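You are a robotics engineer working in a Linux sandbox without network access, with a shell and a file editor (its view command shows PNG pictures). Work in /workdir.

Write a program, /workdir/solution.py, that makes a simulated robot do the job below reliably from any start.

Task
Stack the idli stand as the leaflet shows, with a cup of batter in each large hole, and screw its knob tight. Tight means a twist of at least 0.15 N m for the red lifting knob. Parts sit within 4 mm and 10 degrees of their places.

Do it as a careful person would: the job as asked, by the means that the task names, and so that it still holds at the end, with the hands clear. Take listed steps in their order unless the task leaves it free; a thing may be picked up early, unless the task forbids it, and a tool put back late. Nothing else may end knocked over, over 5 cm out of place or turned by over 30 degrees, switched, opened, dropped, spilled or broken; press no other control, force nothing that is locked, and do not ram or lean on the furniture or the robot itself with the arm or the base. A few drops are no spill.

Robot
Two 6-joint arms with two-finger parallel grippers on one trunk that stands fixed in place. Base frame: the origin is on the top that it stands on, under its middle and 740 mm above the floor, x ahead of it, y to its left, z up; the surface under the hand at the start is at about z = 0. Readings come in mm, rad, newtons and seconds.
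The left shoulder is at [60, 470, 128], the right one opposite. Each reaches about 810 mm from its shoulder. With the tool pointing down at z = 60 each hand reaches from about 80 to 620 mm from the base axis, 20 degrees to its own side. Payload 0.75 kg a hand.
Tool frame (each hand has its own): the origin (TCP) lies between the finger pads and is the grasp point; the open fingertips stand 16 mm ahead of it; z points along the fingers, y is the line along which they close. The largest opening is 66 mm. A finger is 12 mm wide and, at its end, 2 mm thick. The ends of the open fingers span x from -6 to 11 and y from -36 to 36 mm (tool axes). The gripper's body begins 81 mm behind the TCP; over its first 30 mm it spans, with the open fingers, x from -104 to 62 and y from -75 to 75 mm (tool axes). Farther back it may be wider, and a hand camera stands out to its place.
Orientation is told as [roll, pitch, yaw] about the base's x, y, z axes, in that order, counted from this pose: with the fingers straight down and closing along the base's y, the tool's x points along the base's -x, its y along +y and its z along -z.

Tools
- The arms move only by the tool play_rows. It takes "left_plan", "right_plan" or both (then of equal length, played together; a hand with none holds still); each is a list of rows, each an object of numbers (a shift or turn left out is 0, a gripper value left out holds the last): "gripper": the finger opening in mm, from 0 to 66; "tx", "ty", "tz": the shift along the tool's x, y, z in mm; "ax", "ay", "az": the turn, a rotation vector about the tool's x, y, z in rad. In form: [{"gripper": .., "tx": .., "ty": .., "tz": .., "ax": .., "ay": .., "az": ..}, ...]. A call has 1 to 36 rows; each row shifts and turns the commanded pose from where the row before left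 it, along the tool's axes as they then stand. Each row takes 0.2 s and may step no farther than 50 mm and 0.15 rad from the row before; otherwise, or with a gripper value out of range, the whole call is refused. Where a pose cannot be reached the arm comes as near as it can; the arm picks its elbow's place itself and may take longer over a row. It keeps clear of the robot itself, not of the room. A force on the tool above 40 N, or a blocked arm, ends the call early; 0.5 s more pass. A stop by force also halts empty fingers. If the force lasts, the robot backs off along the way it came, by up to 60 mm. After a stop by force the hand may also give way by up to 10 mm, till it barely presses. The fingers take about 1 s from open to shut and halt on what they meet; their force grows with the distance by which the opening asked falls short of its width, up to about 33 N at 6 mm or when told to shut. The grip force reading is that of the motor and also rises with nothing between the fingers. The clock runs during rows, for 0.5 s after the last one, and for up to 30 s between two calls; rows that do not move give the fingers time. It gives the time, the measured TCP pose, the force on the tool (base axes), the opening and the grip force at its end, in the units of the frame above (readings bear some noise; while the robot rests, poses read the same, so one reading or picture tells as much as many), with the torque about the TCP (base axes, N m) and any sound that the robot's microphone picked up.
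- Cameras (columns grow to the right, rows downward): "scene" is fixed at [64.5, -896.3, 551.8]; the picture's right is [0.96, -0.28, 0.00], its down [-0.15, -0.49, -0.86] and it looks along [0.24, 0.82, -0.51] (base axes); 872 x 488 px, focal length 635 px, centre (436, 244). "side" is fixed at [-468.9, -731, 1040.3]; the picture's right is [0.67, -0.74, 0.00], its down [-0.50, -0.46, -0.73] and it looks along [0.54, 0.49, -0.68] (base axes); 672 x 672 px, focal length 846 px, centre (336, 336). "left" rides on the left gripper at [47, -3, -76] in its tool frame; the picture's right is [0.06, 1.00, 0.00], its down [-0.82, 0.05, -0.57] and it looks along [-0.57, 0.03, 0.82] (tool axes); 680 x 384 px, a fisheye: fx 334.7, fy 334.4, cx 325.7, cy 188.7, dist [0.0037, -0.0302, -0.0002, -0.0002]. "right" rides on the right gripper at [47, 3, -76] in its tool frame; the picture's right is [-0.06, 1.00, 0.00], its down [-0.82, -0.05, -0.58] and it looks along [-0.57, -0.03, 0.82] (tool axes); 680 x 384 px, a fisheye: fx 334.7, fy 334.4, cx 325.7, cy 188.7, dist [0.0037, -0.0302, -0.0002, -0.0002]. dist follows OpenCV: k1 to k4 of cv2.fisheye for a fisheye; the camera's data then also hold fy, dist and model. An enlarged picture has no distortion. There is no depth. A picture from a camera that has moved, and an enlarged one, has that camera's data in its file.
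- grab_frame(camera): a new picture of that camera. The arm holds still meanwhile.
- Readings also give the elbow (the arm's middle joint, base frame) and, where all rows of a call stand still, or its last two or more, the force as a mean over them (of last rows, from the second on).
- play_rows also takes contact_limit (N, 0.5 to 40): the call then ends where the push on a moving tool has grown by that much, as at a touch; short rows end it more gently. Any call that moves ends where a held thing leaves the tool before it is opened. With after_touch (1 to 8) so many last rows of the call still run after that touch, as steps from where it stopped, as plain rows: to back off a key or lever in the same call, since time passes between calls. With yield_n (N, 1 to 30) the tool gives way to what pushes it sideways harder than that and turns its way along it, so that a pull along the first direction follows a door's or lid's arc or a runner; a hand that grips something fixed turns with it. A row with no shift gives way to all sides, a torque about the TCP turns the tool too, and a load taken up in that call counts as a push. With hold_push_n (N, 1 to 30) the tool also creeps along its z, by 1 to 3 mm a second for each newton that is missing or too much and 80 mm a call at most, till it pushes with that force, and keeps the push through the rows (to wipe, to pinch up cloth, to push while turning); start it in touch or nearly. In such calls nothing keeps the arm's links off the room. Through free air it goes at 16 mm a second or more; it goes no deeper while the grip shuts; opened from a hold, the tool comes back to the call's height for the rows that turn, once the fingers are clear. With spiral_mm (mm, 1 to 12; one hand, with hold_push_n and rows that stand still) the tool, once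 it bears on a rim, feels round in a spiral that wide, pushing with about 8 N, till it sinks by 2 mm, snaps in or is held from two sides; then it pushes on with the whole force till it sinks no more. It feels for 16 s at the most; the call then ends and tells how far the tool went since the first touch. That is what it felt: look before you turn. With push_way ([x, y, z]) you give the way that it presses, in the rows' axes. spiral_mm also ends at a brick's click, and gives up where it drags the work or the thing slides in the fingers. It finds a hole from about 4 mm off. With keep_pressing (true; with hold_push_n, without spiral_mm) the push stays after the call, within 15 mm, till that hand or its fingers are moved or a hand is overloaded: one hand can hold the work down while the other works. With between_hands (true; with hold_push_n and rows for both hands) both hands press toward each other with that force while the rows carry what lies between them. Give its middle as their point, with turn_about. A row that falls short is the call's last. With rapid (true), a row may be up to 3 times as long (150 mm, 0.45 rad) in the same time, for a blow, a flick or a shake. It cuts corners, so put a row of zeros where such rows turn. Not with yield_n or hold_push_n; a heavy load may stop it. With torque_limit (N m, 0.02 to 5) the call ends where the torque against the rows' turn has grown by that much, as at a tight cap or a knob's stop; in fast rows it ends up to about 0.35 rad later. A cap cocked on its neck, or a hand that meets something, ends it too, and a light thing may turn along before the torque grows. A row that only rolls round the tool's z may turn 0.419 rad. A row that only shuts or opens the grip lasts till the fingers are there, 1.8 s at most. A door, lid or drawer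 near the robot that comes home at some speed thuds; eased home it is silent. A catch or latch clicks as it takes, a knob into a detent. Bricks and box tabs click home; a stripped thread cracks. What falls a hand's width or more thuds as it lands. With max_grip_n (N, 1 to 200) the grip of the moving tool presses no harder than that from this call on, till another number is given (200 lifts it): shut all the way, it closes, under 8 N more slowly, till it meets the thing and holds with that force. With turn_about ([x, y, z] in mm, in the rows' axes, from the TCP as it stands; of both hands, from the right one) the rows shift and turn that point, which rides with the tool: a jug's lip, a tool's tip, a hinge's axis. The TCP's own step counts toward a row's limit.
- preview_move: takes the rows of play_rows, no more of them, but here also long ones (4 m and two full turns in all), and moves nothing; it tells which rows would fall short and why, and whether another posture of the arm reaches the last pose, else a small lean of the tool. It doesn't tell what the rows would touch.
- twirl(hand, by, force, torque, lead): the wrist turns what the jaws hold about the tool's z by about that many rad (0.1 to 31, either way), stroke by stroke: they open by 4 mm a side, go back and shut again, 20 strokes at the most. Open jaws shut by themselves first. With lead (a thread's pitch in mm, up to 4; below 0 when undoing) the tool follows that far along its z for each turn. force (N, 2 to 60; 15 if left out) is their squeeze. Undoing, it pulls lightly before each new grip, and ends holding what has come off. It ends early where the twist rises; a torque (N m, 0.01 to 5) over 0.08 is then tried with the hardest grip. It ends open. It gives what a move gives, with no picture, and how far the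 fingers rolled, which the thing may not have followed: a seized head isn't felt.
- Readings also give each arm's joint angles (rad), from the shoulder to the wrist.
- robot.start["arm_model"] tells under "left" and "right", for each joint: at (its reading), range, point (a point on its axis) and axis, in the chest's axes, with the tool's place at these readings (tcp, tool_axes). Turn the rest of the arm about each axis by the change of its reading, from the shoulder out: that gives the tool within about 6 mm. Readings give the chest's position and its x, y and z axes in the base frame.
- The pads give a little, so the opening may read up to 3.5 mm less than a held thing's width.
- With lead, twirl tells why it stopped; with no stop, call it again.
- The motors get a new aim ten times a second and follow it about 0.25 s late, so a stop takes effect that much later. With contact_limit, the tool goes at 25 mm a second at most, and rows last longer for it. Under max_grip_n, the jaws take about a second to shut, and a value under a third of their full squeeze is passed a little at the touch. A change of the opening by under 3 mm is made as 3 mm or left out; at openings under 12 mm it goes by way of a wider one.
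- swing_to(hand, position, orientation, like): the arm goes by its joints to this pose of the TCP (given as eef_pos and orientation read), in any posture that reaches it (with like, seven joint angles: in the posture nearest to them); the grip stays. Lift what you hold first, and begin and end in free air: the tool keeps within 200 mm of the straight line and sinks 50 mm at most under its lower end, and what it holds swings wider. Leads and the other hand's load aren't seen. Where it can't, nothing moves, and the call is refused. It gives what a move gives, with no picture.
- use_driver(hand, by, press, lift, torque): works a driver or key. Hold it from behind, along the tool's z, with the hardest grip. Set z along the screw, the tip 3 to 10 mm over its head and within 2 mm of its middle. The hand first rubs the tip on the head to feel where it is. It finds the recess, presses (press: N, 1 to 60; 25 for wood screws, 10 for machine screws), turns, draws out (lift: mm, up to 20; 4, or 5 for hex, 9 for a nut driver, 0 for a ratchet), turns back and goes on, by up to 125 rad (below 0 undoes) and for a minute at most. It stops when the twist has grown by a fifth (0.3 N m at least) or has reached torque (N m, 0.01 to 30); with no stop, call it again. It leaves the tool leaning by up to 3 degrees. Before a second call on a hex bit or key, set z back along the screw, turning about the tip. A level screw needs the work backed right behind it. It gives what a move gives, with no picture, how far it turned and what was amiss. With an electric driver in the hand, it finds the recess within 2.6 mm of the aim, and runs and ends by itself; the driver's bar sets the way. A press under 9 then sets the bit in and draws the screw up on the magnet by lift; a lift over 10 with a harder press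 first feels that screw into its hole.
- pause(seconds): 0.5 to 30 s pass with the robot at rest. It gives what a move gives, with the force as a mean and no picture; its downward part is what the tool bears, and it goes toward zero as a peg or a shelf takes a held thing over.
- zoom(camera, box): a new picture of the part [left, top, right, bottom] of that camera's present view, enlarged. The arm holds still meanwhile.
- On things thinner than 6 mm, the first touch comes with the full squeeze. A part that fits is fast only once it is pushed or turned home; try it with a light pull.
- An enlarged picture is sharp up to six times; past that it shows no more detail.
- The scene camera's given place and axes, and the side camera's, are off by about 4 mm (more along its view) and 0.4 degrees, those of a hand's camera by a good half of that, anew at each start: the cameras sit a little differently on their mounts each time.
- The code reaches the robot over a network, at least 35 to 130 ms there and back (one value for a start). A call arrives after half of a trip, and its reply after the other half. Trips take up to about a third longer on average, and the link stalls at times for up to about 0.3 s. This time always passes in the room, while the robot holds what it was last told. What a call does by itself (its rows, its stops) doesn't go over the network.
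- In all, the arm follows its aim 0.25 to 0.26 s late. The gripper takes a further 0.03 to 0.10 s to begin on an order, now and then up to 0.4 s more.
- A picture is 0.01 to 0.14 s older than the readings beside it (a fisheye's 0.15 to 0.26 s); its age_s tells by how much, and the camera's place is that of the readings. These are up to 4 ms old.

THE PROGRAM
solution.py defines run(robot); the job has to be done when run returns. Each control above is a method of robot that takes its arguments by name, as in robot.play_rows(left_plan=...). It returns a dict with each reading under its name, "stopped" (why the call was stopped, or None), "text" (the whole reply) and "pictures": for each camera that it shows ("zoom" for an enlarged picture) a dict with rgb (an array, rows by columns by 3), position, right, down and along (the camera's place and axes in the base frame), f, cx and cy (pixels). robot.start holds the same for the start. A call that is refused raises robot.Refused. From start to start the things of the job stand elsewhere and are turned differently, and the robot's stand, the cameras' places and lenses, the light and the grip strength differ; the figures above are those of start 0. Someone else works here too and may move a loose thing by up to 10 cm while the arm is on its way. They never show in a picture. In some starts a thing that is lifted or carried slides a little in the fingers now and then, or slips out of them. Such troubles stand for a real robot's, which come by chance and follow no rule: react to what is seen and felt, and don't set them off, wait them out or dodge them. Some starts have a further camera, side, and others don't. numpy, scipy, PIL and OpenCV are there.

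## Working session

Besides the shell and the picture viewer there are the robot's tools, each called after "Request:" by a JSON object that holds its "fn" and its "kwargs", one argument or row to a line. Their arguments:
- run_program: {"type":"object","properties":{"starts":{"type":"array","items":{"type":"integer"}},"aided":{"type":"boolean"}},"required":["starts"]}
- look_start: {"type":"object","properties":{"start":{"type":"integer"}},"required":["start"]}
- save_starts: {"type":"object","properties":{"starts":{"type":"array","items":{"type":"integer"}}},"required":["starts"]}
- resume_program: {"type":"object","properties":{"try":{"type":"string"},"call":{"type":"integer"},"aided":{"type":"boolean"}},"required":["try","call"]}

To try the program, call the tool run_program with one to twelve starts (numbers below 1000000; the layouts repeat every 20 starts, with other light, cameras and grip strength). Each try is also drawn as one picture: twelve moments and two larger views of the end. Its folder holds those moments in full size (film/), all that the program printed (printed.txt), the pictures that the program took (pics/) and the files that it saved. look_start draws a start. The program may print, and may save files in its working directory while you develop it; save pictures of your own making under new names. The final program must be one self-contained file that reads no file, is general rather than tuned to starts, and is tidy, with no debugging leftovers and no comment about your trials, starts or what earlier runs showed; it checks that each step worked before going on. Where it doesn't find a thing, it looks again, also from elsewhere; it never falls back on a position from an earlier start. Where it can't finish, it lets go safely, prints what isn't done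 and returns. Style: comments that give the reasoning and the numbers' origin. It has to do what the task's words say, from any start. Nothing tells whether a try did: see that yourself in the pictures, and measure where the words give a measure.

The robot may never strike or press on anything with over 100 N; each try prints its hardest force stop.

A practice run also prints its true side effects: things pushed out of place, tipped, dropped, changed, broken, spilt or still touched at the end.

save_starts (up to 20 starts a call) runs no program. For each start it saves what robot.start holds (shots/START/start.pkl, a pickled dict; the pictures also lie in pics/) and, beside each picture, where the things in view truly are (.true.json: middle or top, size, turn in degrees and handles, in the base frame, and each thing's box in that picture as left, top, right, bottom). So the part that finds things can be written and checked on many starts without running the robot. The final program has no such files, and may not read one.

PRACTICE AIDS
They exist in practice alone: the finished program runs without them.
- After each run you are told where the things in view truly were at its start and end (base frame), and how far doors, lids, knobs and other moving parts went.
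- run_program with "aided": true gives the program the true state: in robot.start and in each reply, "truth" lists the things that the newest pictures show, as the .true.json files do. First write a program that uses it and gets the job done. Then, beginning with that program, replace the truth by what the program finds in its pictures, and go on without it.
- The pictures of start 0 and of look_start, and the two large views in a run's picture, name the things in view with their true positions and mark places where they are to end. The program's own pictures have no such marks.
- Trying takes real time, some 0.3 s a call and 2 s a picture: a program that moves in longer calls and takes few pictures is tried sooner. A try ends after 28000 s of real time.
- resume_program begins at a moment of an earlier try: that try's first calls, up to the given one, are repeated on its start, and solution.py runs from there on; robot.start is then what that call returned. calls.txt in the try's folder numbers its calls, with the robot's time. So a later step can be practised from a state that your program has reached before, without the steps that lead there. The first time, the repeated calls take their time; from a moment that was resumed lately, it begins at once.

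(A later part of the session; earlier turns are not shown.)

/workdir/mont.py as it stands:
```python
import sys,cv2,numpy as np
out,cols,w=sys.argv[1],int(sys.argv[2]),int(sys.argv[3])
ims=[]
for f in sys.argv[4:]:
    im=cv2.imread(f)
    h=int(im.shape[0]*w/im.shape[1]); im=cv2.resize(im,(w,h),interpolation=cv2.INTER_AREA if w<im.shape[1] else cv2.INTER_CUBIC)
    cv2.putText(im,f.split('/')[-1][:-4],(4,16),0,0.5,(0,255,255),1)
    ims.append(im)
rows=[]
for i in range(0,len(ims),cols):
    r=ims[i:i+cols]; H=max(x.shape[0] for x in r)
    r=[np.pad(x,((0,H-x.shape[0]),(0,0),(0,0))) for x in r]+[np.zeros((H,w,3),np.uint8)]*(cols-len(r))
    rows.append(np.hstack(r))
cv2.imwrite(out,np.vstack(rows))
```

View /workdir/pics/m2.png

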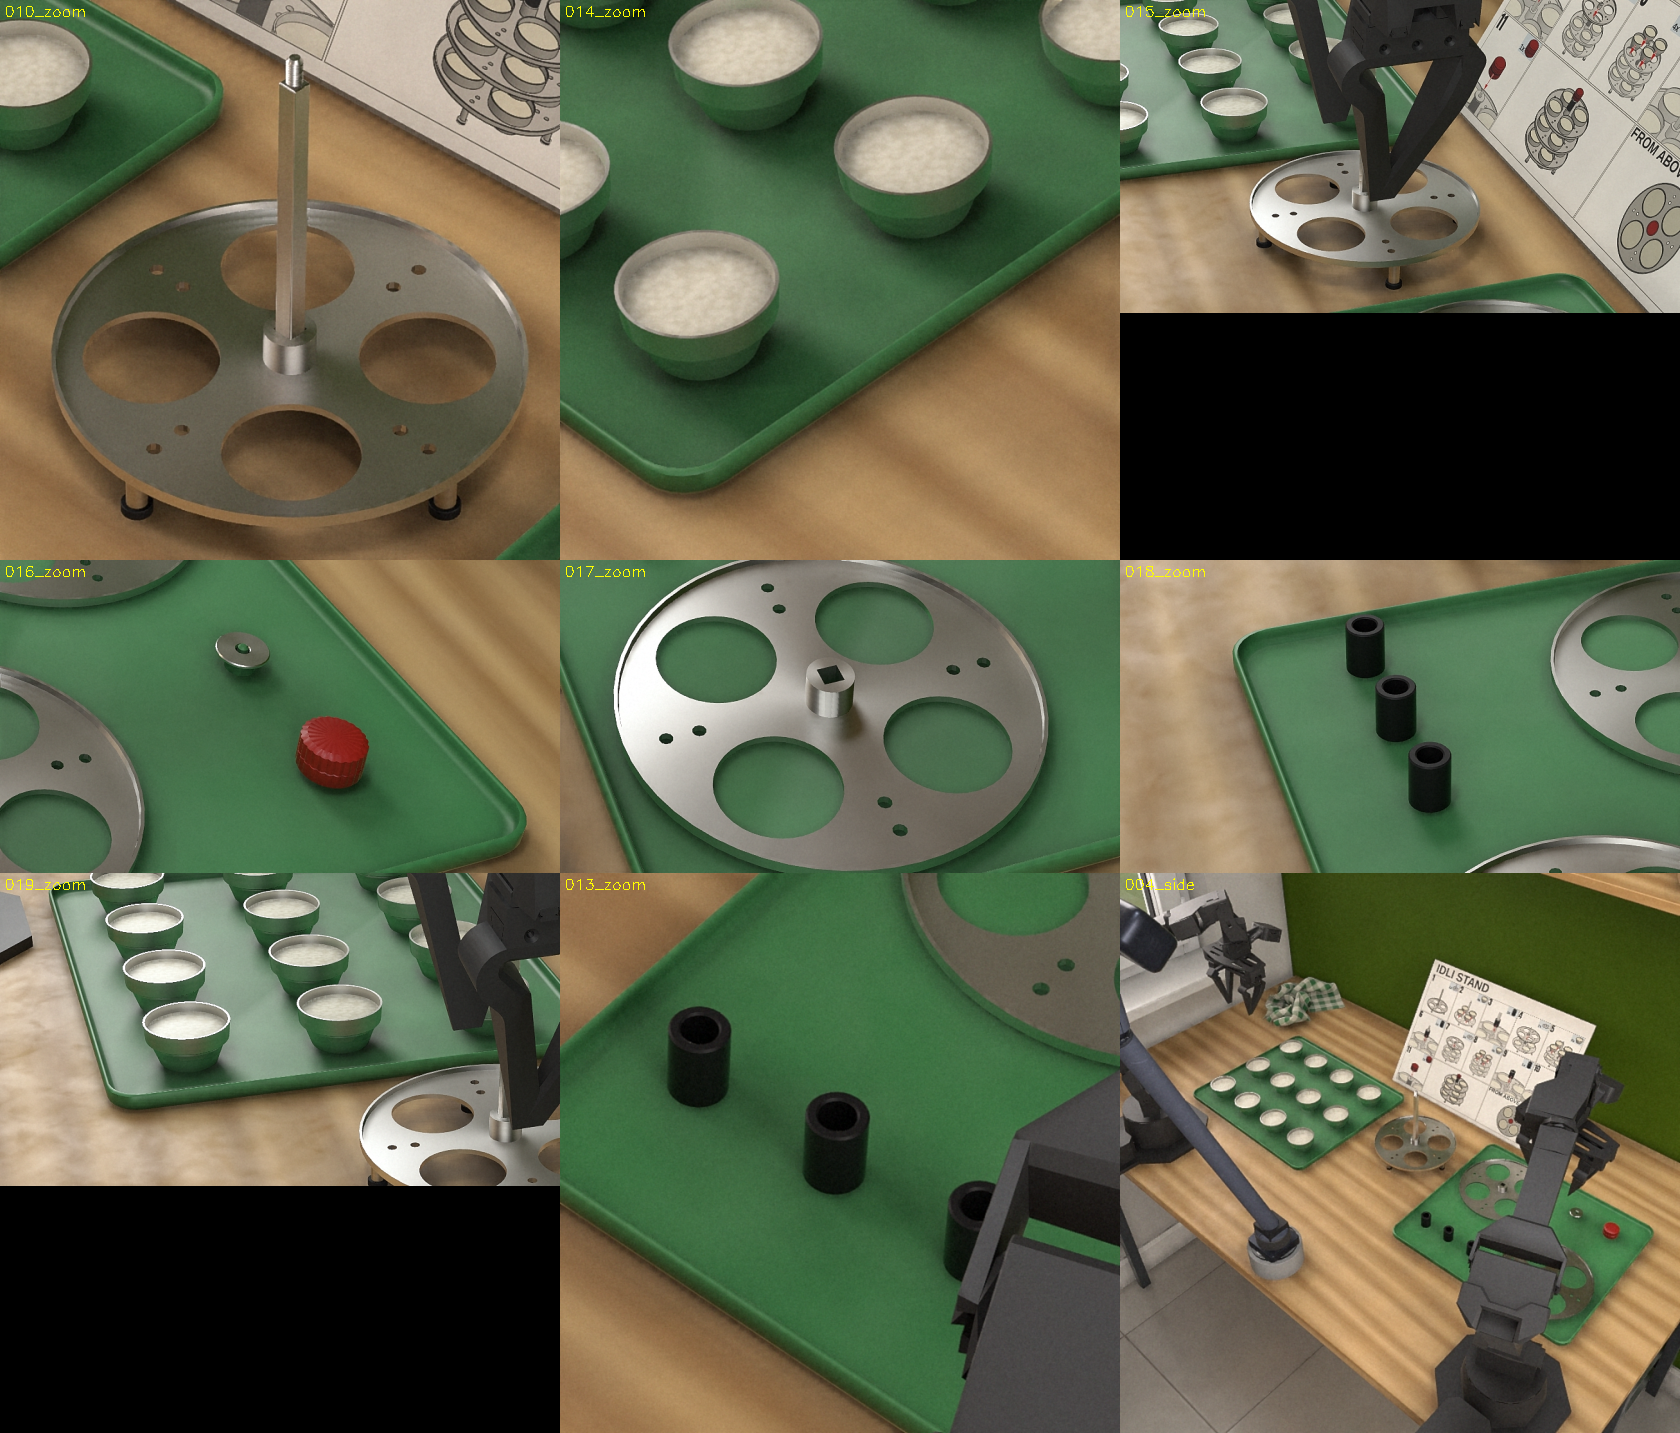

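View /workdir/pics/m3.png

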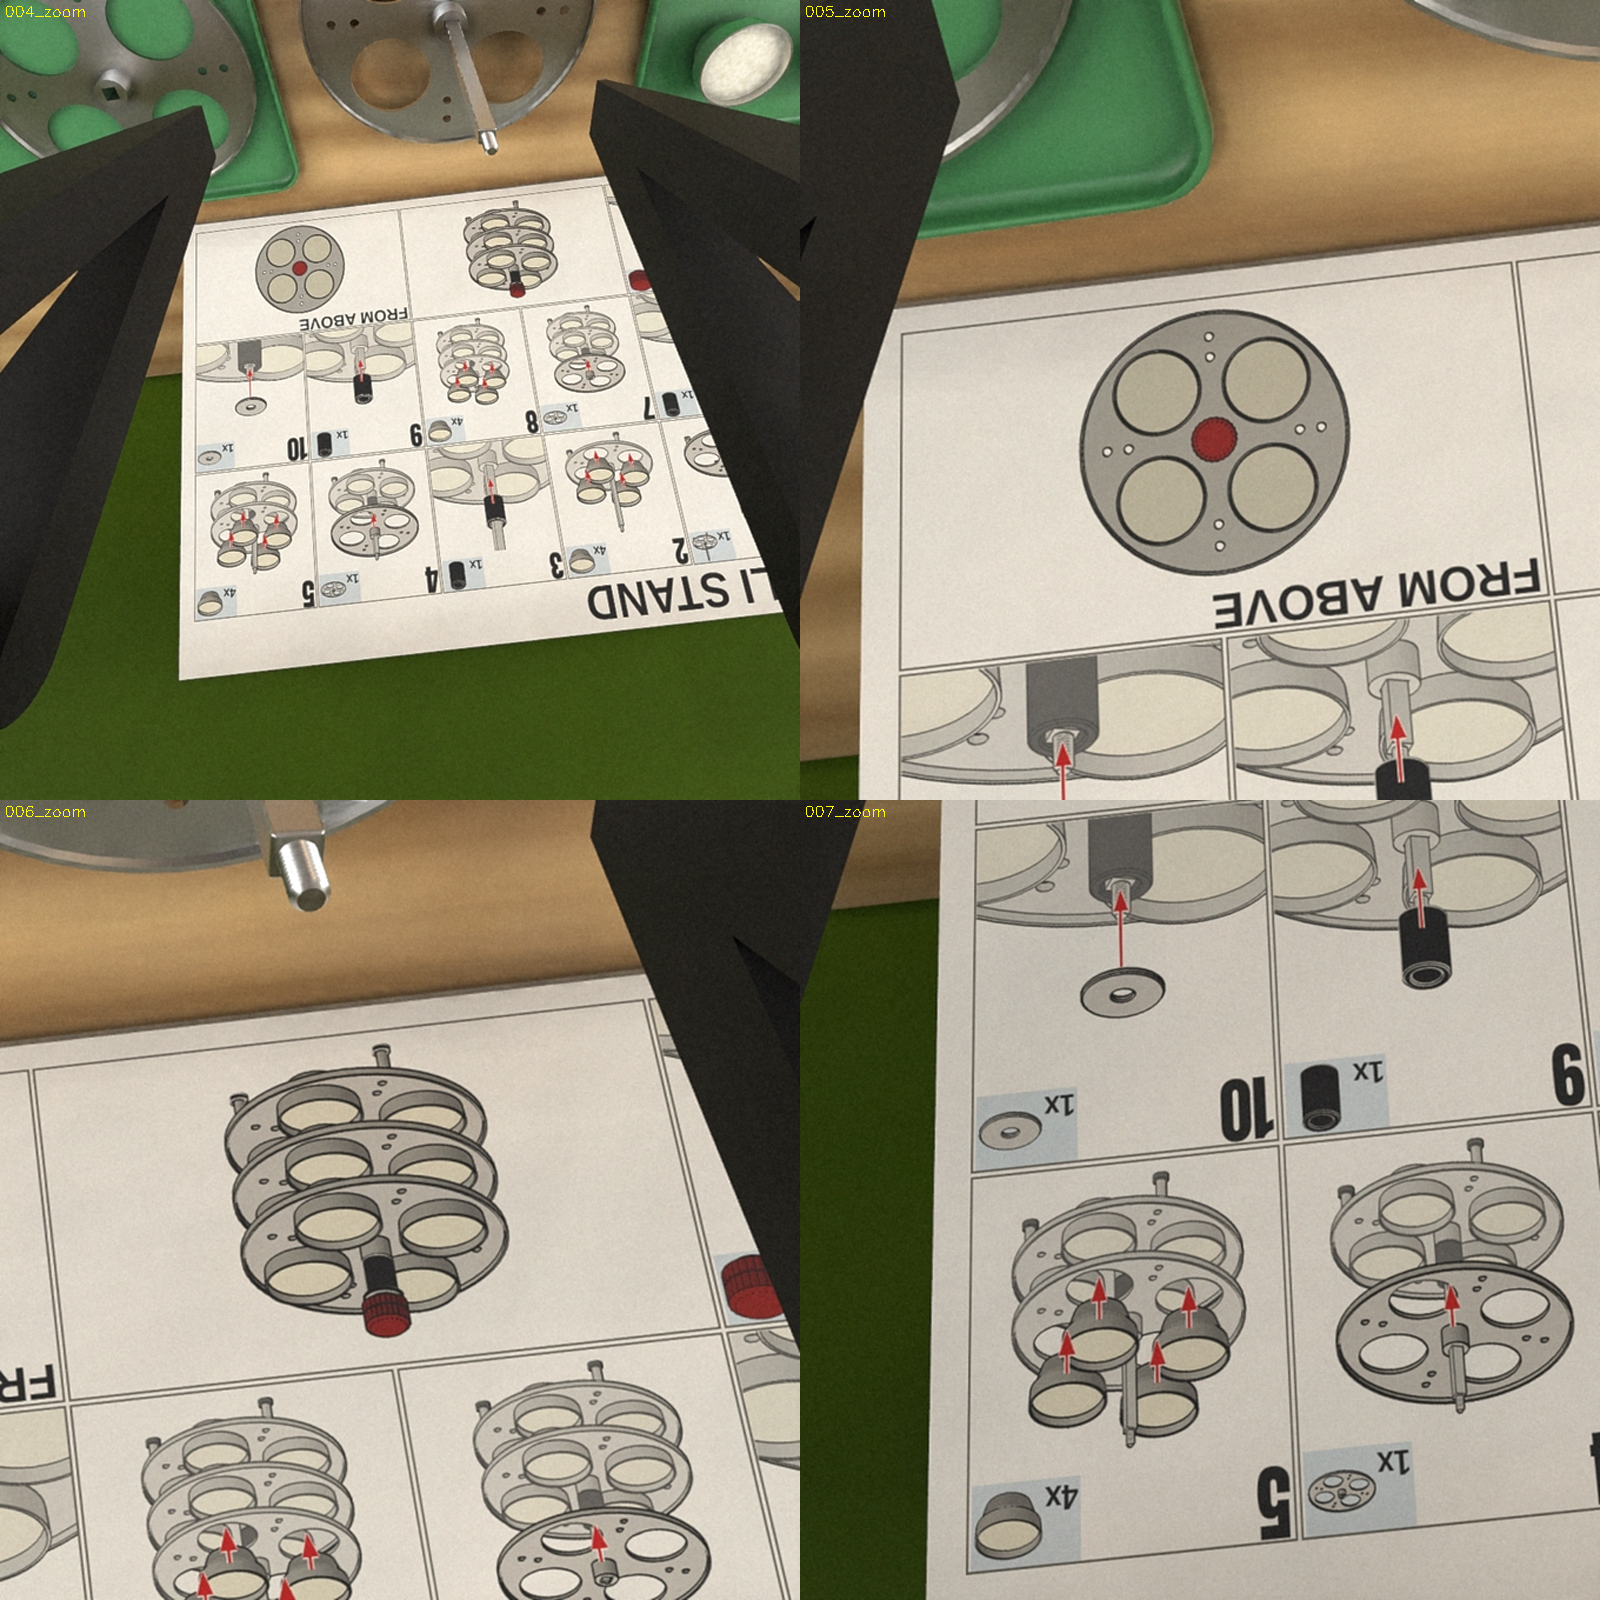

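```bash
cd /workdir; mkdir -p dev
cat > dev/log.py <<'E'

# ---- dev only: logging wrapper
import pickle as _pk, traceback as _tb
class _Log:
    def __init__(s,robot):
        s._r=robot; s.start=robot.start; s.Refused=robot.Refused; s._f=open('log.pkl','wb'); s.n=0
        s._put('start',{},robot.start)
    def _put(s,name,kw,rep):
        o={k:v for k,v in rep.items() if k!='pictures'}
        o['pictures']={c:{k:(v if k!='rgb' else cv2.imencode('.png',v)[1]) for k,v in p.items()} for c,p in rep.get('pictures',{}).items()}
        _pk.dump((name,kw,o),s._f); s._f.flush()
    def note(s,tag,obj):
        _pk.dump(('note',tag,obj),s._f); s._f.flush()
    def __getattr__(s,name):
        def f(**kw):
            rep=getattr(s._r,name)(**kw); s.n+=1; s._put(name,kw,rep); return rep
        return f
_run=run
def run(robot):
    _run(_Log(robot))
E
cat > dev/build.py <<'E'
import sys
open('/workdir/solution.py','w').write('\n'.join(open('/workdir/dev/'+p+'.py').read() for p in sys.argv[1:]))
E
cat > dev/rd.py <<'E'
import pickle,cv2,numpy as np,glob
def load(run,pics=True):
    if isinstance(run,int): run=glob.glob(f'/workdir/runs/{run:03d}_*')[0]
    out=[]
    with open(run+'/log.pkl','rb') as f:
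        while True:
            try: e=pickle.load(f)
            except EOFError: break
            if e[0]!='note' and pics:
                for p in e[2]['pictures'].values(): p['rgb']=cv2.imdecode(p['rgb'],1)
            out.append(e)
    return out
E
cat > dev/base0.py <<'E'
import numpy as np, cv2
from scipy.spatial.transform import Rotation as Rot
R0=np.diag([-1.,1,-1])
def pose(r,h):
    return np.array(r[h+'_eef_pos'],float), Rot.from_euler('xyz',r[h+'_orientation']).as_matrix()@R0
def rows(p0,Ra,p1,Rb,step=30):
    rv=Rot.from_matrix(Ra.T@Rb).as_rotvec()
    n=int(max(1,np.ceil(np.linalg.norm(p1-p0)/step),np.ceil(np.linalg.norm(rv)/0.14)))
    out=[];R=Ra
    for i in range(n):
        d=R.T@(p1-p0)/n
        out.append(dict(tx=d[0],ty=d[1],tz=d[2],ax=rv[0]/n,ay=rv[1]/n,az=rv[2]/n))
        R=R@Rot.from_rotvec(rv/n).as_matrix()
    return [{k:float(v) for k,v in o.items()} for o in out]
def ori(yaw,tilt,roll=0):
    # yaw: azimuth (deg) of the tool's -x; tilt>0: fingers lean toward that azimuth
    return Rot.from_euler('ZY',[yaw,-tilt],degrees=True).as_matrix()@R0@Rot.from_euler('z',roll,degrees=True).as_matrix()
class B:
    def __init__(s,robot):
        s.robot=robot; s.r=robot.start; s.cmd={h:pose(s.r,h) for h in('left','right')}
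    def go(s,h,p,R=None,grip=None,wait=2,step=30,quiet=False,**kw):
        p=np.array(p,float); R=s.cmd[h][1] if R is None else R
        pl=rows(*s.cmd[h],p,R,step)+[{} for _ in range(wait)]
        pl=[dict(x) if x else {'tx':0.} for x in pl]
        if grip is not None: pl[0]['gripper']=grip
        for i in range(0,len(pl),36):
            s.r=s.robot.play_rows(**{h+'_plan':pl[i:i+36]},**kw)
        s.cmd[h]=(p,R)
        q,Q=pose(s.r,h)
        if not quiet or s.r['stopped']: print(h,p.round(1),'err',(q-p).round(1),np.degrees(Rot.from_matrix(Q@R.T).as_rotvec()).round(2),'F',s.r[h+'_contact_force'],'gap',s.r[h+'_finger_gap'],s.r[h+'_grasp_force'],s.r['stopped'] or '')
        if s.r['stopped']: s.cmd[h]=(q,Q)
        return s.r
E
cat > dev/expA.py <<'E'
def run(robot):
    b=B(robot)
    b.go('left',[250,350,250],ori(0,0))
    b.go('right',[300,-300,230],ori(0,0))
    # small steps
    p=np.array([300,-300,230.])
    for d in [(0,0,0)]*2+[(1,0,0)]*5+[(-1,0,0)]*5+[(0,1,0)]*5+[(0,0,-1)]*5+[(0,0,1)]*5:
        p=p+d; b.go('right',p)
    # gripper shape from the scene camera
    sc=robot.start['pictures']['scene']
    P=np.array([250,-330,260.])
    def shot():
        c=pose(b.r,'right'); m=c[0]+c[1]@[-10,0,-70]-sc['position']
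        u=sc['cx']+sc['f']*(m@sc['right'])/(m@sc['along']); v=sc['cy']+sc['f']*(m@sc['down'])/(m@sc['along'])
        robot.zoom(camera='scene',box=[max(0,int(u-190)),max(0,int(v-110)),int(u+190),int(v+110)])
    P=np.array([330,-330,170.])
    for yaw,g in((-25,66),(65,66),(-115,66),(-115,20),(-25,20)):
        b.go('right',P,ori(yaw,0),grip=g,wait=5); shot()
    b.go('right',[250,-400,250],ori(0,0),grip=66)
    # the left hand looks at the right one
    b.go('right',[300,-120,260],ori(0,0))
    b.go('left',[260,110,230],ori(-90,50)); robot.grab_frame(camera='left')
    for yaw in (45,90,135):
        b.go('right',[280,-120,260],ori(yaw,0)); robot.grab_frame(camera='left')
    b.go('right',[280,-60,260],ori(90,90)); robot.grab_frame(camera='left')
    for g in (66,20,0):
        b.go('right',[280,-60,260],grip=g,wait=6); robot.grab_frame(camera='right'); robot.grab_frame(camera='left')
E
python3 dev/build.py base0 expA log
```

```text
(no output)
```

Request:
{"fn": "run_program", "kwargs": {
  "starts": [0],
  "aided": true
}}

```text
start 0: the program ran to its end; ended at 85 s after 60 calls; force stops 0; side effects: none; picture: runs/004_start0/film.png
truly, at the start (base frame, mm): idli stand base middle [398.0, 4.0, 82.0], turned -93.0 degrees; idli cup middle [244.0, 471.0, 19.0], turned -91.0 degrees; idli cup middle [243.0, 379.0, 19.0], turned -91.0 degrees; idli cup middle [241.0, 287.0, 19.0], turned -91.0 degrees; idli cup middle [240.0, 195.0, 19.0], turned -91.0 degrees; black spacer middle [248.0, -154.0, 18.0], turned -89.0 degrees; holed idli plate middle [422.0, -210.0, 13.0], turned -89.0 degrees; idli cup middle [349.0, 469.0, 19.0], turned -91.0 degrees; idli cup middle [348.0, 378.0, 19.0], turned -91.0 degrees; idli cup middle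 [346.0, 286.0, 19.0], turned -91.0 degrees; idli cup middle [345.0, 194.0, 19.0], turned -91.0 degrees; black spacer middle [249.0, -209.0, 18.0], turned -89.0 degrees; holed idli plate middle [290.0, -400.0, 13.0], turned -89.0 degrees; idli cup middle [454.0, 468.0, 19.0], turned -91.0 degrees; idli cup middle [453.0, 376.0, 19.0], turned -91.0 degrees; idli cup middle [451.0, 284.0, 19.0], turned -91.0 degrees
truly, at the end (base frame, mm): idli stand base middle [398.0, 4.0, 82.0], turned -93.0 degrees; idli cup middle [244.0, 471.0, 19.0], turned -91.0 degrees; idli cup middle [243.0, 379.0, 19.0], turned -91.0 degrees; idli cup middle [241.0, 287.0, 19.0], turned -91.0 degrees; idli cup middle [240.0, 195.0, 19.0], turned -91.0 degrees; black spacer middle [248.0, -154.0, 18.0], turned -89.0 degrees; holed idli plate middle [422.0, -210.0, 13.0], turned -89.0 degrees; idli cup middle [349.0, 469.0, 19.0], turned -91.0 degrees; idli cup middle [348.0, 378.0, 19.0], turned -91.0 degrees; idli cup middle [346.0, 286.0, 19.0], turned -91.0 degrees; idli cup middle [345.0, 194.0, 19.0], turned -91.0 degrees; black spacer middle [249.0, -209.0, 18.0], turned -89.0 degrees; holed idli plate middle [290.0, -400.0, 13.0], turned -89.0 degrees; idli cup middle [454.0, 468.0, 19.0], turned -91.0 degrees; idli cup middle [453.0, 376.0, 19.0], turned -91.0 degrees; idli cup middle [451.0, 284.0, 19.0], turned -91.0 degrees
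1] gap 66.0 0.2 
right [ 300. -295.  229.] err [-2.1 -2.1 -0.6] [ 0.57  0.11 -0.06] F [-0.7, -2.2, -0.3] gap 66.0 0.1 
right [ 300. -295.  228.] err [-1.6 -1.6  0.3] [ 0.69 -0.   -0.06] F [-0.3, 0.3, 0.5] gap 66.0 0.1 
right [ 300. -295.  227.] err [-1.1 -1.1  1.4] [ 0.8  -0.17 -0.11] F [1.6, -0.8, 1.7] gap 66.0 0.1 
right [ 300. -295.  226.] err [-0.9 -1.1  1.5] [ 0.8  -0.17 -0.11] F [2.8, 1.3, 2.3] gap 66.0 0.1 
right [ 300. -295.  225.] err [-0.7 -0.5  1.3] [ 0.92 -0.29 -0.11] F [1.4, 0.7, 1.8] gap 66.0 0.1 
right [ 300. -295.  226.] err [-0.8 -0.6  0.1] [ 0.8  -0.29 -0.11] F [-0.8, -0.2, 0.3] gap 66.0 0.0 
right [ 300. -295.  227.] err [-1.7 -1.6 -0.8] [ 0.57 -0.   -0.11] F [-1.7, -1.0, -0.8] gap 66.0 0.1 
right [ 300. -295.  228.] err [-2.2 -1.9 -1.7] [ 0.46  0.11 -0.12] F [-0.4, -0.8, -3.1] gap 66.0 0.0 
right [ 300. -295.  229.] err [-2.6 -2.3 -2.7] [ 0.4   0.29 -0.12] F [-2.7, -1.1, -2.1] gap 66.0 0.2 
right [ 300. -295.  230.] err [-3.1 -2.5 -2.8] [ 0.4   0.4  -0.12] F [-2.0, -0.9, -3.0] gap 66.0 0.0 
right [ 330. -330.  170.] err [-2.6  2.1  3.1] [ 1.14 -0.4   0.42] F [0.9, 0.2, 2.7] gap 66.0 0.1 
right [ 330. -330.  170.] err [-1.6  0.1  0.9] [ 0.9   0.02 -0.08] F [-0.2, 0.1, 0.5] gap 66.0 0.0 
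right [ 330. -330.  170.] err [-0.6  0.1 -0.6] [0.64 0.02 0.18] F [-0.1, -1.2, 0.6] gap 66.0 0.1 
right [ 330. -330.  170.] err [-0.5  0.9 -0.8] [0.9  0.02 0.01] F [-0.8, -0.3, -0.5] gap 20.4 0.1 
right [ 330. -330.  170.] err [-1.4  0.4 -0.9] [ 0.76  0.28 -0.1 ] F [-0.1, 0.7, -0.7] gap 20.4 0.0 
right [ 250. -400.  250.] err [ 0.3  0.5 -5.4] [ 0.69  0.29 -0.12] F [0.1, 1.4, -1.9] gap 65.6 0.1 
right [ 300. -120.  260.] err [-0.7 -3.  -0.1] [0.   0.   0.11] F [-3.8, -6.1, -3.9] gap 65.6 0.0 
left [260. 110. 230.] err [-0.4  3.3 -4.4] [0.5  0.26 0.31] F [-3.5, 3.6, -2.1] gap 66.0 0.0 
right [ 280. -120.  260.] err [ 3.3 -0.2 -3.7] [-0.4   0.33 -0.71] F [5.0, 5.7, 3.5] gap 65.6 0.1 
right [ 280. -120.  260.] err [ 2.3 -0.4 -3.5] [-0.28  0.4  -0.91] F [2.5, 3.2, 0.0] gap 65.6 0.1 
right [ 280. -120.  260.] err [ 2.4 -0.3 -3.3] [-0.28  0.12 -0.81] F [1.1, 1.5, 0.4] gap 65.6 0.0 
right [280. -60. 260.] err [ 1.7 -1.8  4.1] [ 0.56 -0.55 -0.38] F [1.1, 0.4, 2.9] gap 65.6 0.2 
right [280. -60. 260.] err [ 1.6 -1.8  3.7] [ 0.49 -0.47 -0.44] F [-0.5, 0.4, 2.0] gap 65.6 0.2 
right [280. -60. 260.] err [ 1.5 -2.   3. ] [ 0.54 -0.4  -0.38] F [0.9, 0.5, 2.3] gap 19.7 0.1 
right [280. -60. 260.] err [ 0.8 -1.8  2.3] [ 0.45 -0.34 -0.44] F [-0.5, -0.4, 1.1] gap 0.0 26.0
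```

```bash
cd /workdir; R=runs/004_start0; ls $R $R/pics | tr '\n' ' '; head -22 $R/printed.txt; python3 mont.py pics/m.png 3 640 $(ls $R/pics/*zoom.png) $(ls $R/pics/*left.png | tail -n +2 | head -5) $(ls $R/pics/*right.png | tail -n 3)  $(ls $R/pics/*left.png | tail -n 2)
```

```text
runs/004_start0: calls.txt film film.png log.pkl pics printed.txt solution.py  runs/004_start0/pics: 000_left.json 000_left.png 000_right.json 000_right.png 000_scene.json 000_scene.png 000_side.json 000_side.png 037_zoom.json 037_zoom.png 040_zoom.json 040_zoom.png 043_zoom.json 043_zoom.png 045_zoom.json 045_zoom.png 048_zoom.json 048_zoom.png 053_left.json 053_left.png 056_left.json 056_left.png 058_left.json 058_left.png 060_left.json 060_left.png 063_left.json 063_left.png 065_right.json 065_right.png 066_left.json 066_left.png 069_right.json 069_right.png 070_left.json 070_left.png 072_right.json 072_right.png 073_left.json 073_left.png left [250. 350. 250.] err [ 1.7 -1.5 -0.1] [-0.17 -0.11  0.11] F [3.5, -3.1, 3.0] gap 66.0 0.0 
right [ 300. -300.  230.] err [-2.3  0.2 -2.3] [ 0.4   0.52 -0.17] F [3.2, 3.7, 2.6] gap 66.0 0.0 
right [ 300. -300.  230.] err [-2.4  0.1 -2.4] [ 0.4   0.52 -0.17] F [2.9, 3.5, 1.6] gap 66.0 0.0 
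right [ 300. -300.  230.] err [-2.4  0.  -2.5] [ 0.4   0.52 -0.17] F [2.7, 3.0, 1.4] gap 66.0 0.1 
right [ 301. -300.  230.] err [-2.8 -0.7 -2.7] [ 0.4   0.52 -0.17] F [1.7, 2.1, -0.1] gap 66.0 0.0 
right [ 302. -300.  230.] err [-3.7 -0.7 -2.6] [ 0.4   0.52 -0.17] F [-0.5, -0.1, -1.2] gap 66.0 0.0 
right [ 303. -300.  230.] err [-3.2 -1.6 -2.3] [ 0.52  0.29 -0.17] F [-1.2, -1.0, -1.2] gap 66.0 0.0 
right [ 304. -300.  230.] err [-4.1 -1.5 -2.1] [ 0.52  0.29 -0.17] F [-1.1, -1.4, -1.5] gap 66.0 0.2 
right [ 305. -300.  230.] err [-4.1 -1.9 -2.3] [ 0.52  0.29 -0.17] F [-3.4, -1.5, -2.2] gap 66.0 0.0 
right [ 304. -300.  230.] err [-3.  -1.9 -2.2] [ 0.52  0.29 -0.17] F [-1.8, -0.4, -1.8] gap 66.0 0.1 
right [ 303. -300.  230.] err [-1.9 -1.8 -2.1] [ 0.52  0.29 -0.17] F [-1.4, -1.3, -0.6] gap 66.0 0.2 
right [ 302. -300.  230.] err [-0.9 -1.8 -2.1] [ 0.52  0.29 -0.17] F [1.6, 1.1, 0.6] gap 66.0 0.2 
right [ 301. -300.  230.] err [ 0.1 -1.9 -2.1] [ 0.52  0.29 -0.17] F [1.5, 0.3, 1.2] gap 66.0 0.1 
right [ 300. -300.  230.] err [ 0.4 -1.2 -2.1] [ 0.52  0.29 -0.12] F [4.3, 1.2, 1.0] gap 66.0 0.0 
right [ 300. -299.  230.] err [ 0.  -1.9 -1.9] [ 0.4   0.29 -0.17] F [0.5, -0.8, -1.1] gap 66.0 0.0 
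right [ 300. -298.  230.] err [-0.4 -2.4 -1.9] [ 0.4   0.29 -0.17] F [1.8, 0.5, 1.0] gap 66.0 0.2 
right [ 300. -297.  230.] err [-0.4 -3.4 -1.8] [ 0.4   0.29 -0.17] F [2.4, 0.4, 0.3] gap 66.0 0.0 
right [ 300. -296.  230.] err [-1.4 -3.3 -1.8] [ 0.4   0.29 -0.17] F [-1.6, -1.4, -2.8] gap 66.0 0.1 
right [ 300. -295.  230.] err [-1.8 -3.4 -1.8] [ 0.52  0.29 -0.12] F [-1.4, -1.3, -1.1] gap 66.0 0.2 
right [ 300. -295.  229.] err [-2.1 -2.1 -0.6] [ 0.57  0.11 -0.06] F [-0.7, -2.2, -0.3] gap 66.0 0.1 
right [ 300. -295.  228.] err [-1.6 -1.6  0.3] [ 0.69 -0.   -0.06] F [-0.3, 0.3, 0.5] gap 66.0 0.1 
right [ 300. -295.  227.] err [-1.1 -1.1  1.4] [ 0.8  -0.17 -0.11] F [1.6, -0.8, 1.7] gap 66.0 0.1 
```

View /workdir/pics/m.png

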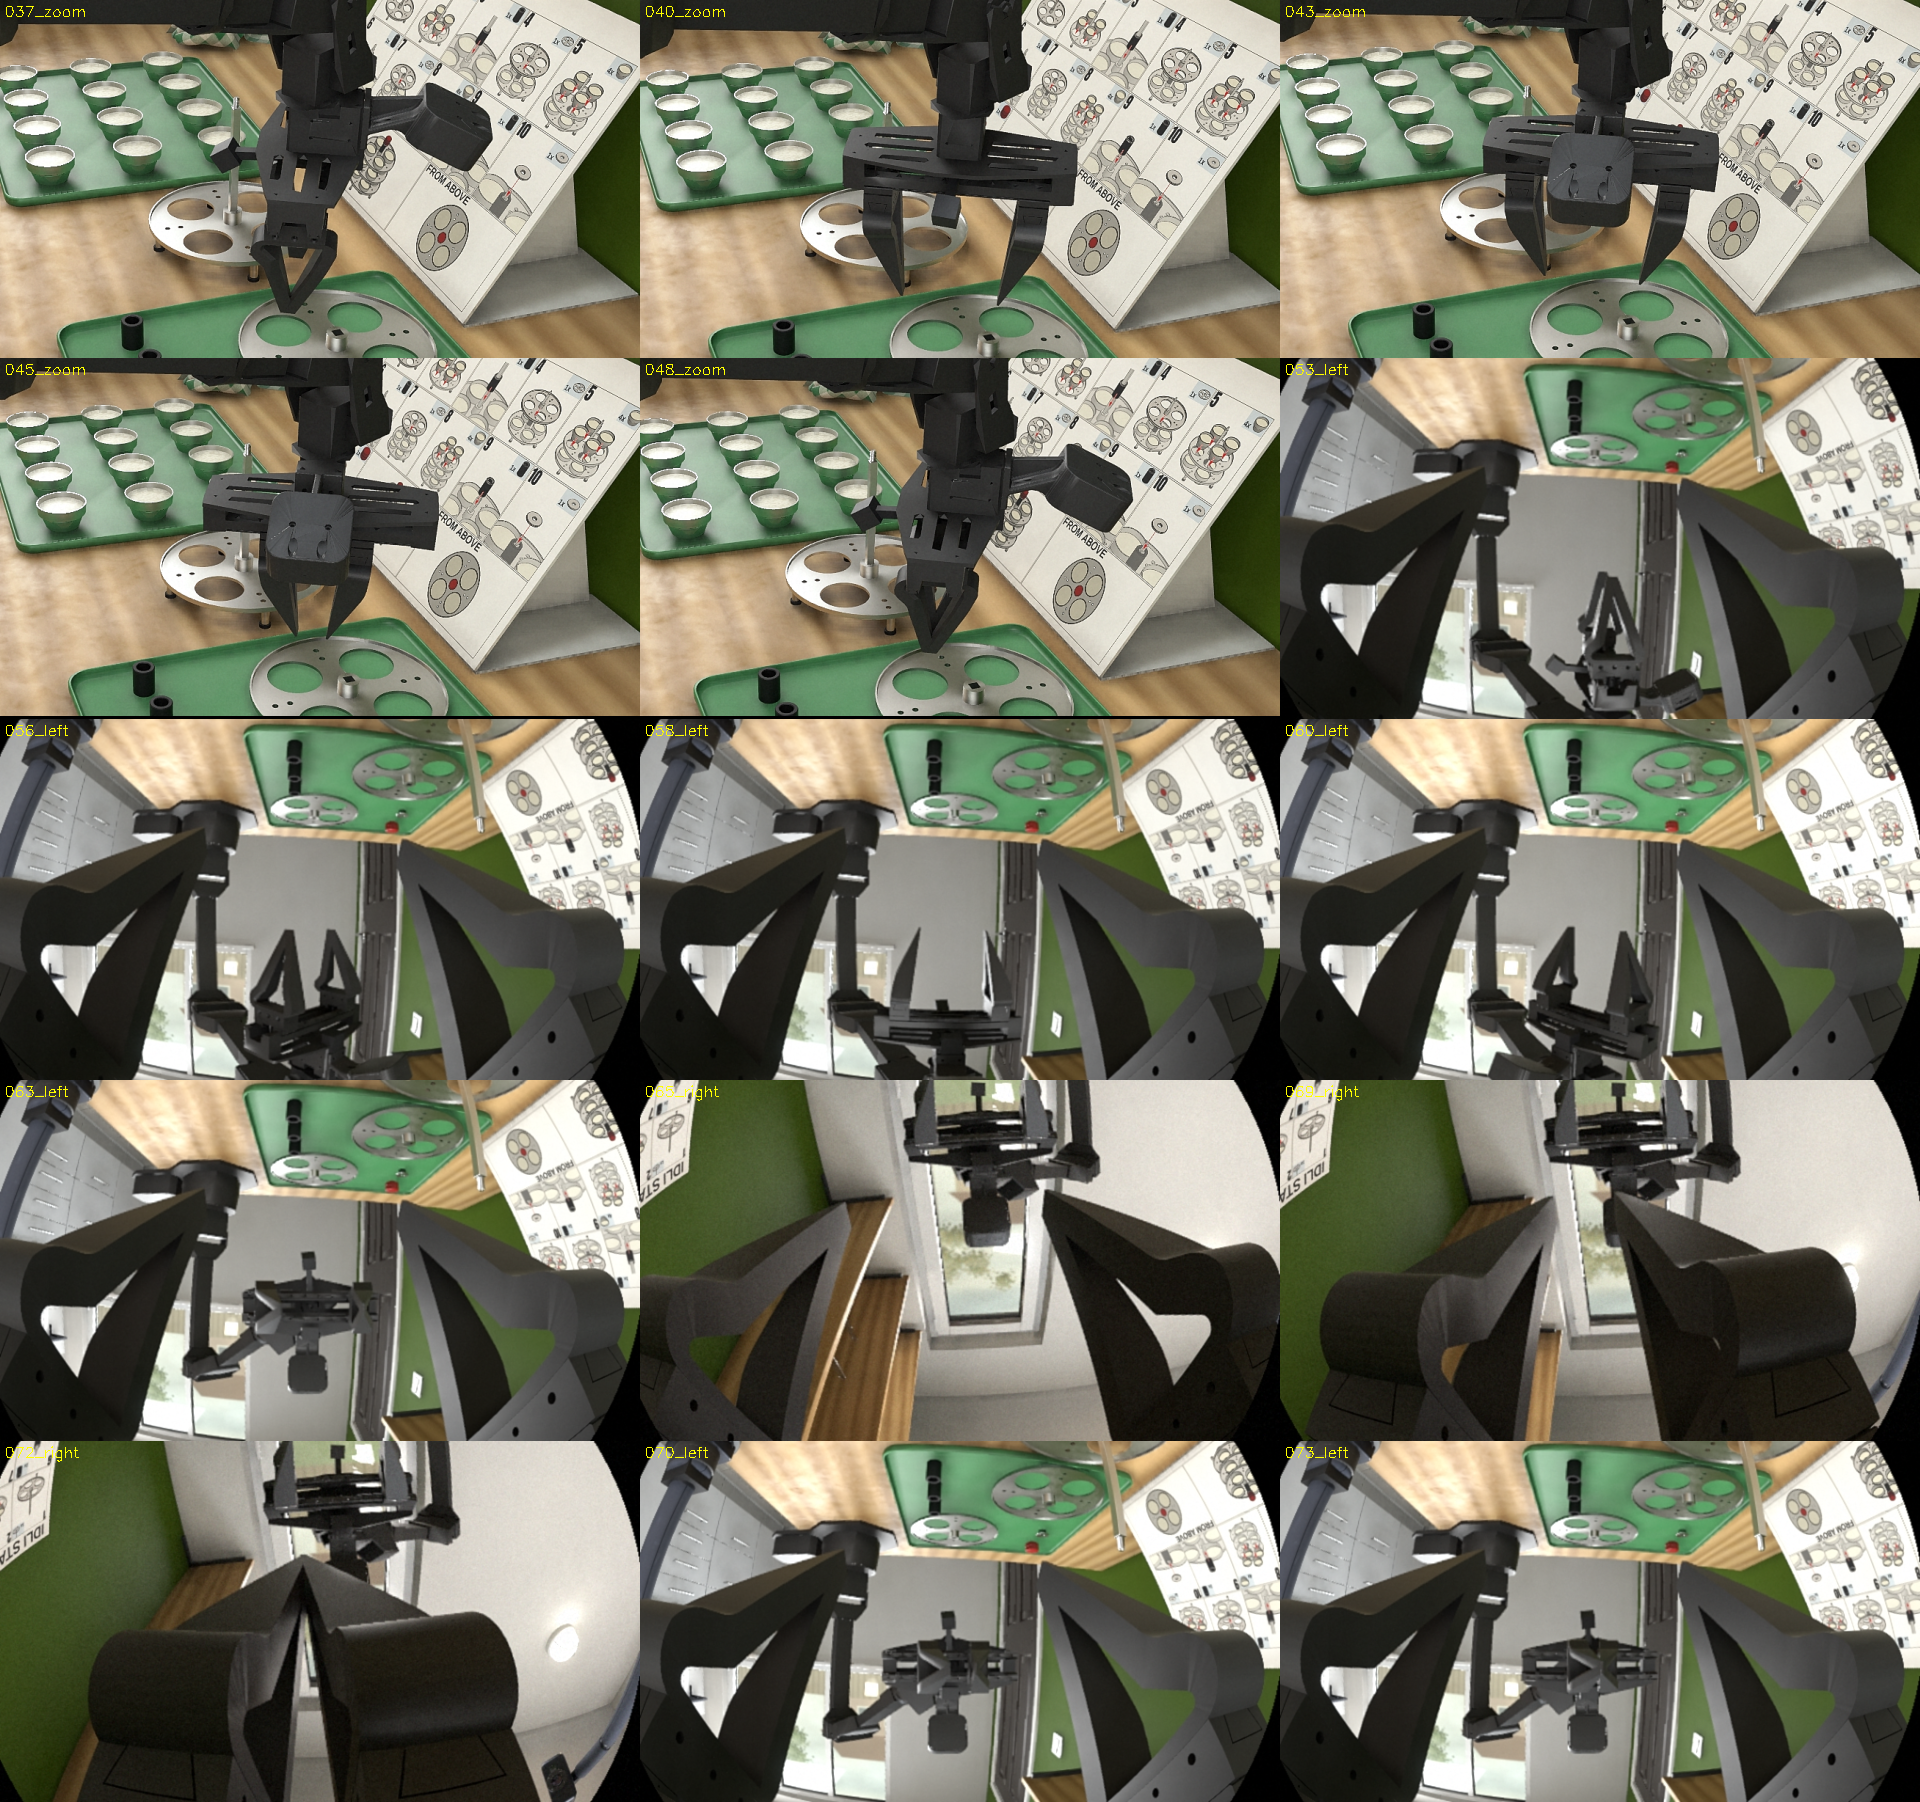

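```bash
cd /workdir
cat > dev/kin0.py <<'E'
class Kin:
    def __init__(s,start,h):
        m=start['arm_model'][h]; k=[0,1,3,4,5,6]
        s.at=np.array(m['at'])[k]; s.rng=np.array(m['range'])[k]
        s.pt=np.array(m['point'])[k]+[0,0,128.]; s.ax=np.array(m['axis'])[k]; s.ax/=np.linalg.norm(s.ax,axis=1)[:,None]
        s.p=np.array(m['tcp'])+[0,0,128.]; s.R=Rot.from_matrix(np.array(m['tool_axes']).T).as_matrix()
    def fk(s,q):
        R=np.eye(3); t=np.zeros(3); A=[];P=[]
        for i in range(6):
            A.append(R@s.ax[i]); P.append(R@s.pt[i]+t)
            Q=cv2.Rodrigues(s.ax[i]*(q[i]-s.at[i]))[0]
            t=t+R@(s.pt[i]-Q@s.pt[i]); R=R@Q
        p=R@s.p+t; A=np.array(A);P=np.array(P)
        return p,R@s.R,np.vstack([np.cross(A,p-P).T,A.T]),A,P
    def ik(s,p,R,q):
        q=np.array(q,float)
        for _ in range(60):
            a,Q,J,_,_=s.fk(q); e=np.r_[p-a,200*cv2.Rodrigues(R@Q.T)[0].ravel()]; J=J*np.r_[1,1,1,200,200,200][:,None]
            if np.abs(e).max()<1e-3: return q,True
            d=np.linalg.solve(J.T@J+np.eye(6)*1.,J.T@e); q=np.clip(q+d/max(1,np.abs(d).max()/.3),s.rng[:,0],s.rng[:,1])
        return q,False
E
cat > dev/expB.py <<'E'
def run(robot):
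    b=B(robot); rng=np.random.default_rng(1)
    T=[t for p in [robot.start['truth']] for t in (p if isinstance(p,list) else p['things'])]
    print(type(robot.start['truth']),len(T))
    stand=[np.array(t['centre']) for t in T if 'stand' in t['name']][0]*[1,1,0]+[0,0,25]
    plates=[np.array(t['centre']) for t in T if 'plate' in t['name']]
    cups=[np.array(t['centre']) for t in T if 'cup' in t['name']]
    b.go('left',[230,400,230],ori(0,0))
    for h,targets,n in (('right',plates+[stand],22),('left',[np.mean(cups,0),stand,stand],14)):
        K=Kin(robot.start,h); sh=K.pt[1]; todo=[]
        while len(todo)<n:
            t=targets[rng.integers(len(targets))]
            az=np.degrees(np.arctan2(*(t-sh)[1::-1]))
            R=Rot.from_euler('z',az+rng.uniform(-50,50),degrees=True).as_matrix()@ori(0,rng.uniform(-10,35),rng.uniform(-110,110))
            d=R@[-np.sin(.3),0,np.cos(.3)]
            if d[2]>-.6: continue
            p=t-d*rng.uniform(200,290)-R@[47,0,-76]
            q,ok=K.ik(p,R,K.at)
            if not ok or q[2]<.5 or abs(q[5])>2.8 or p[2]<110 or p[0]>420 or p[0]<170: continue
            if np.linalg.norm((p-stand)[:2])<150 and p[2]<200: continue
            todo.append((q[0],p,R))
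        todo.sort(key=lambda x:x[0])
        for _,p,R in todo:
            if np.linalg.norm((p-stand)[:2])<220:
                c=b.cmd[h][0]; z=max(c[2],p[2],200); b.go(h,[c[0],c[1],z],wait=0,quiet=True); b.go(h,[p[0],p[1],z],R,wait=0,quiet=True)
            r=b.go(h,p,R,wait=4)
            if 'reach' in r['text']: print('SHORT'); b.cmd[h]=pose(r,h)
            robot.grab_frame(camera=h)
        c=b.cmd[h][0]; b.go(h,[c[0],c[1],max(200,c[2])],quiet=True)
        b.go(h,[230,np.sign(sh[1])*400,230],ori(0,0))
E
python3 dev/build.py base0 kin0 expB log
```

```text
(no output)
```

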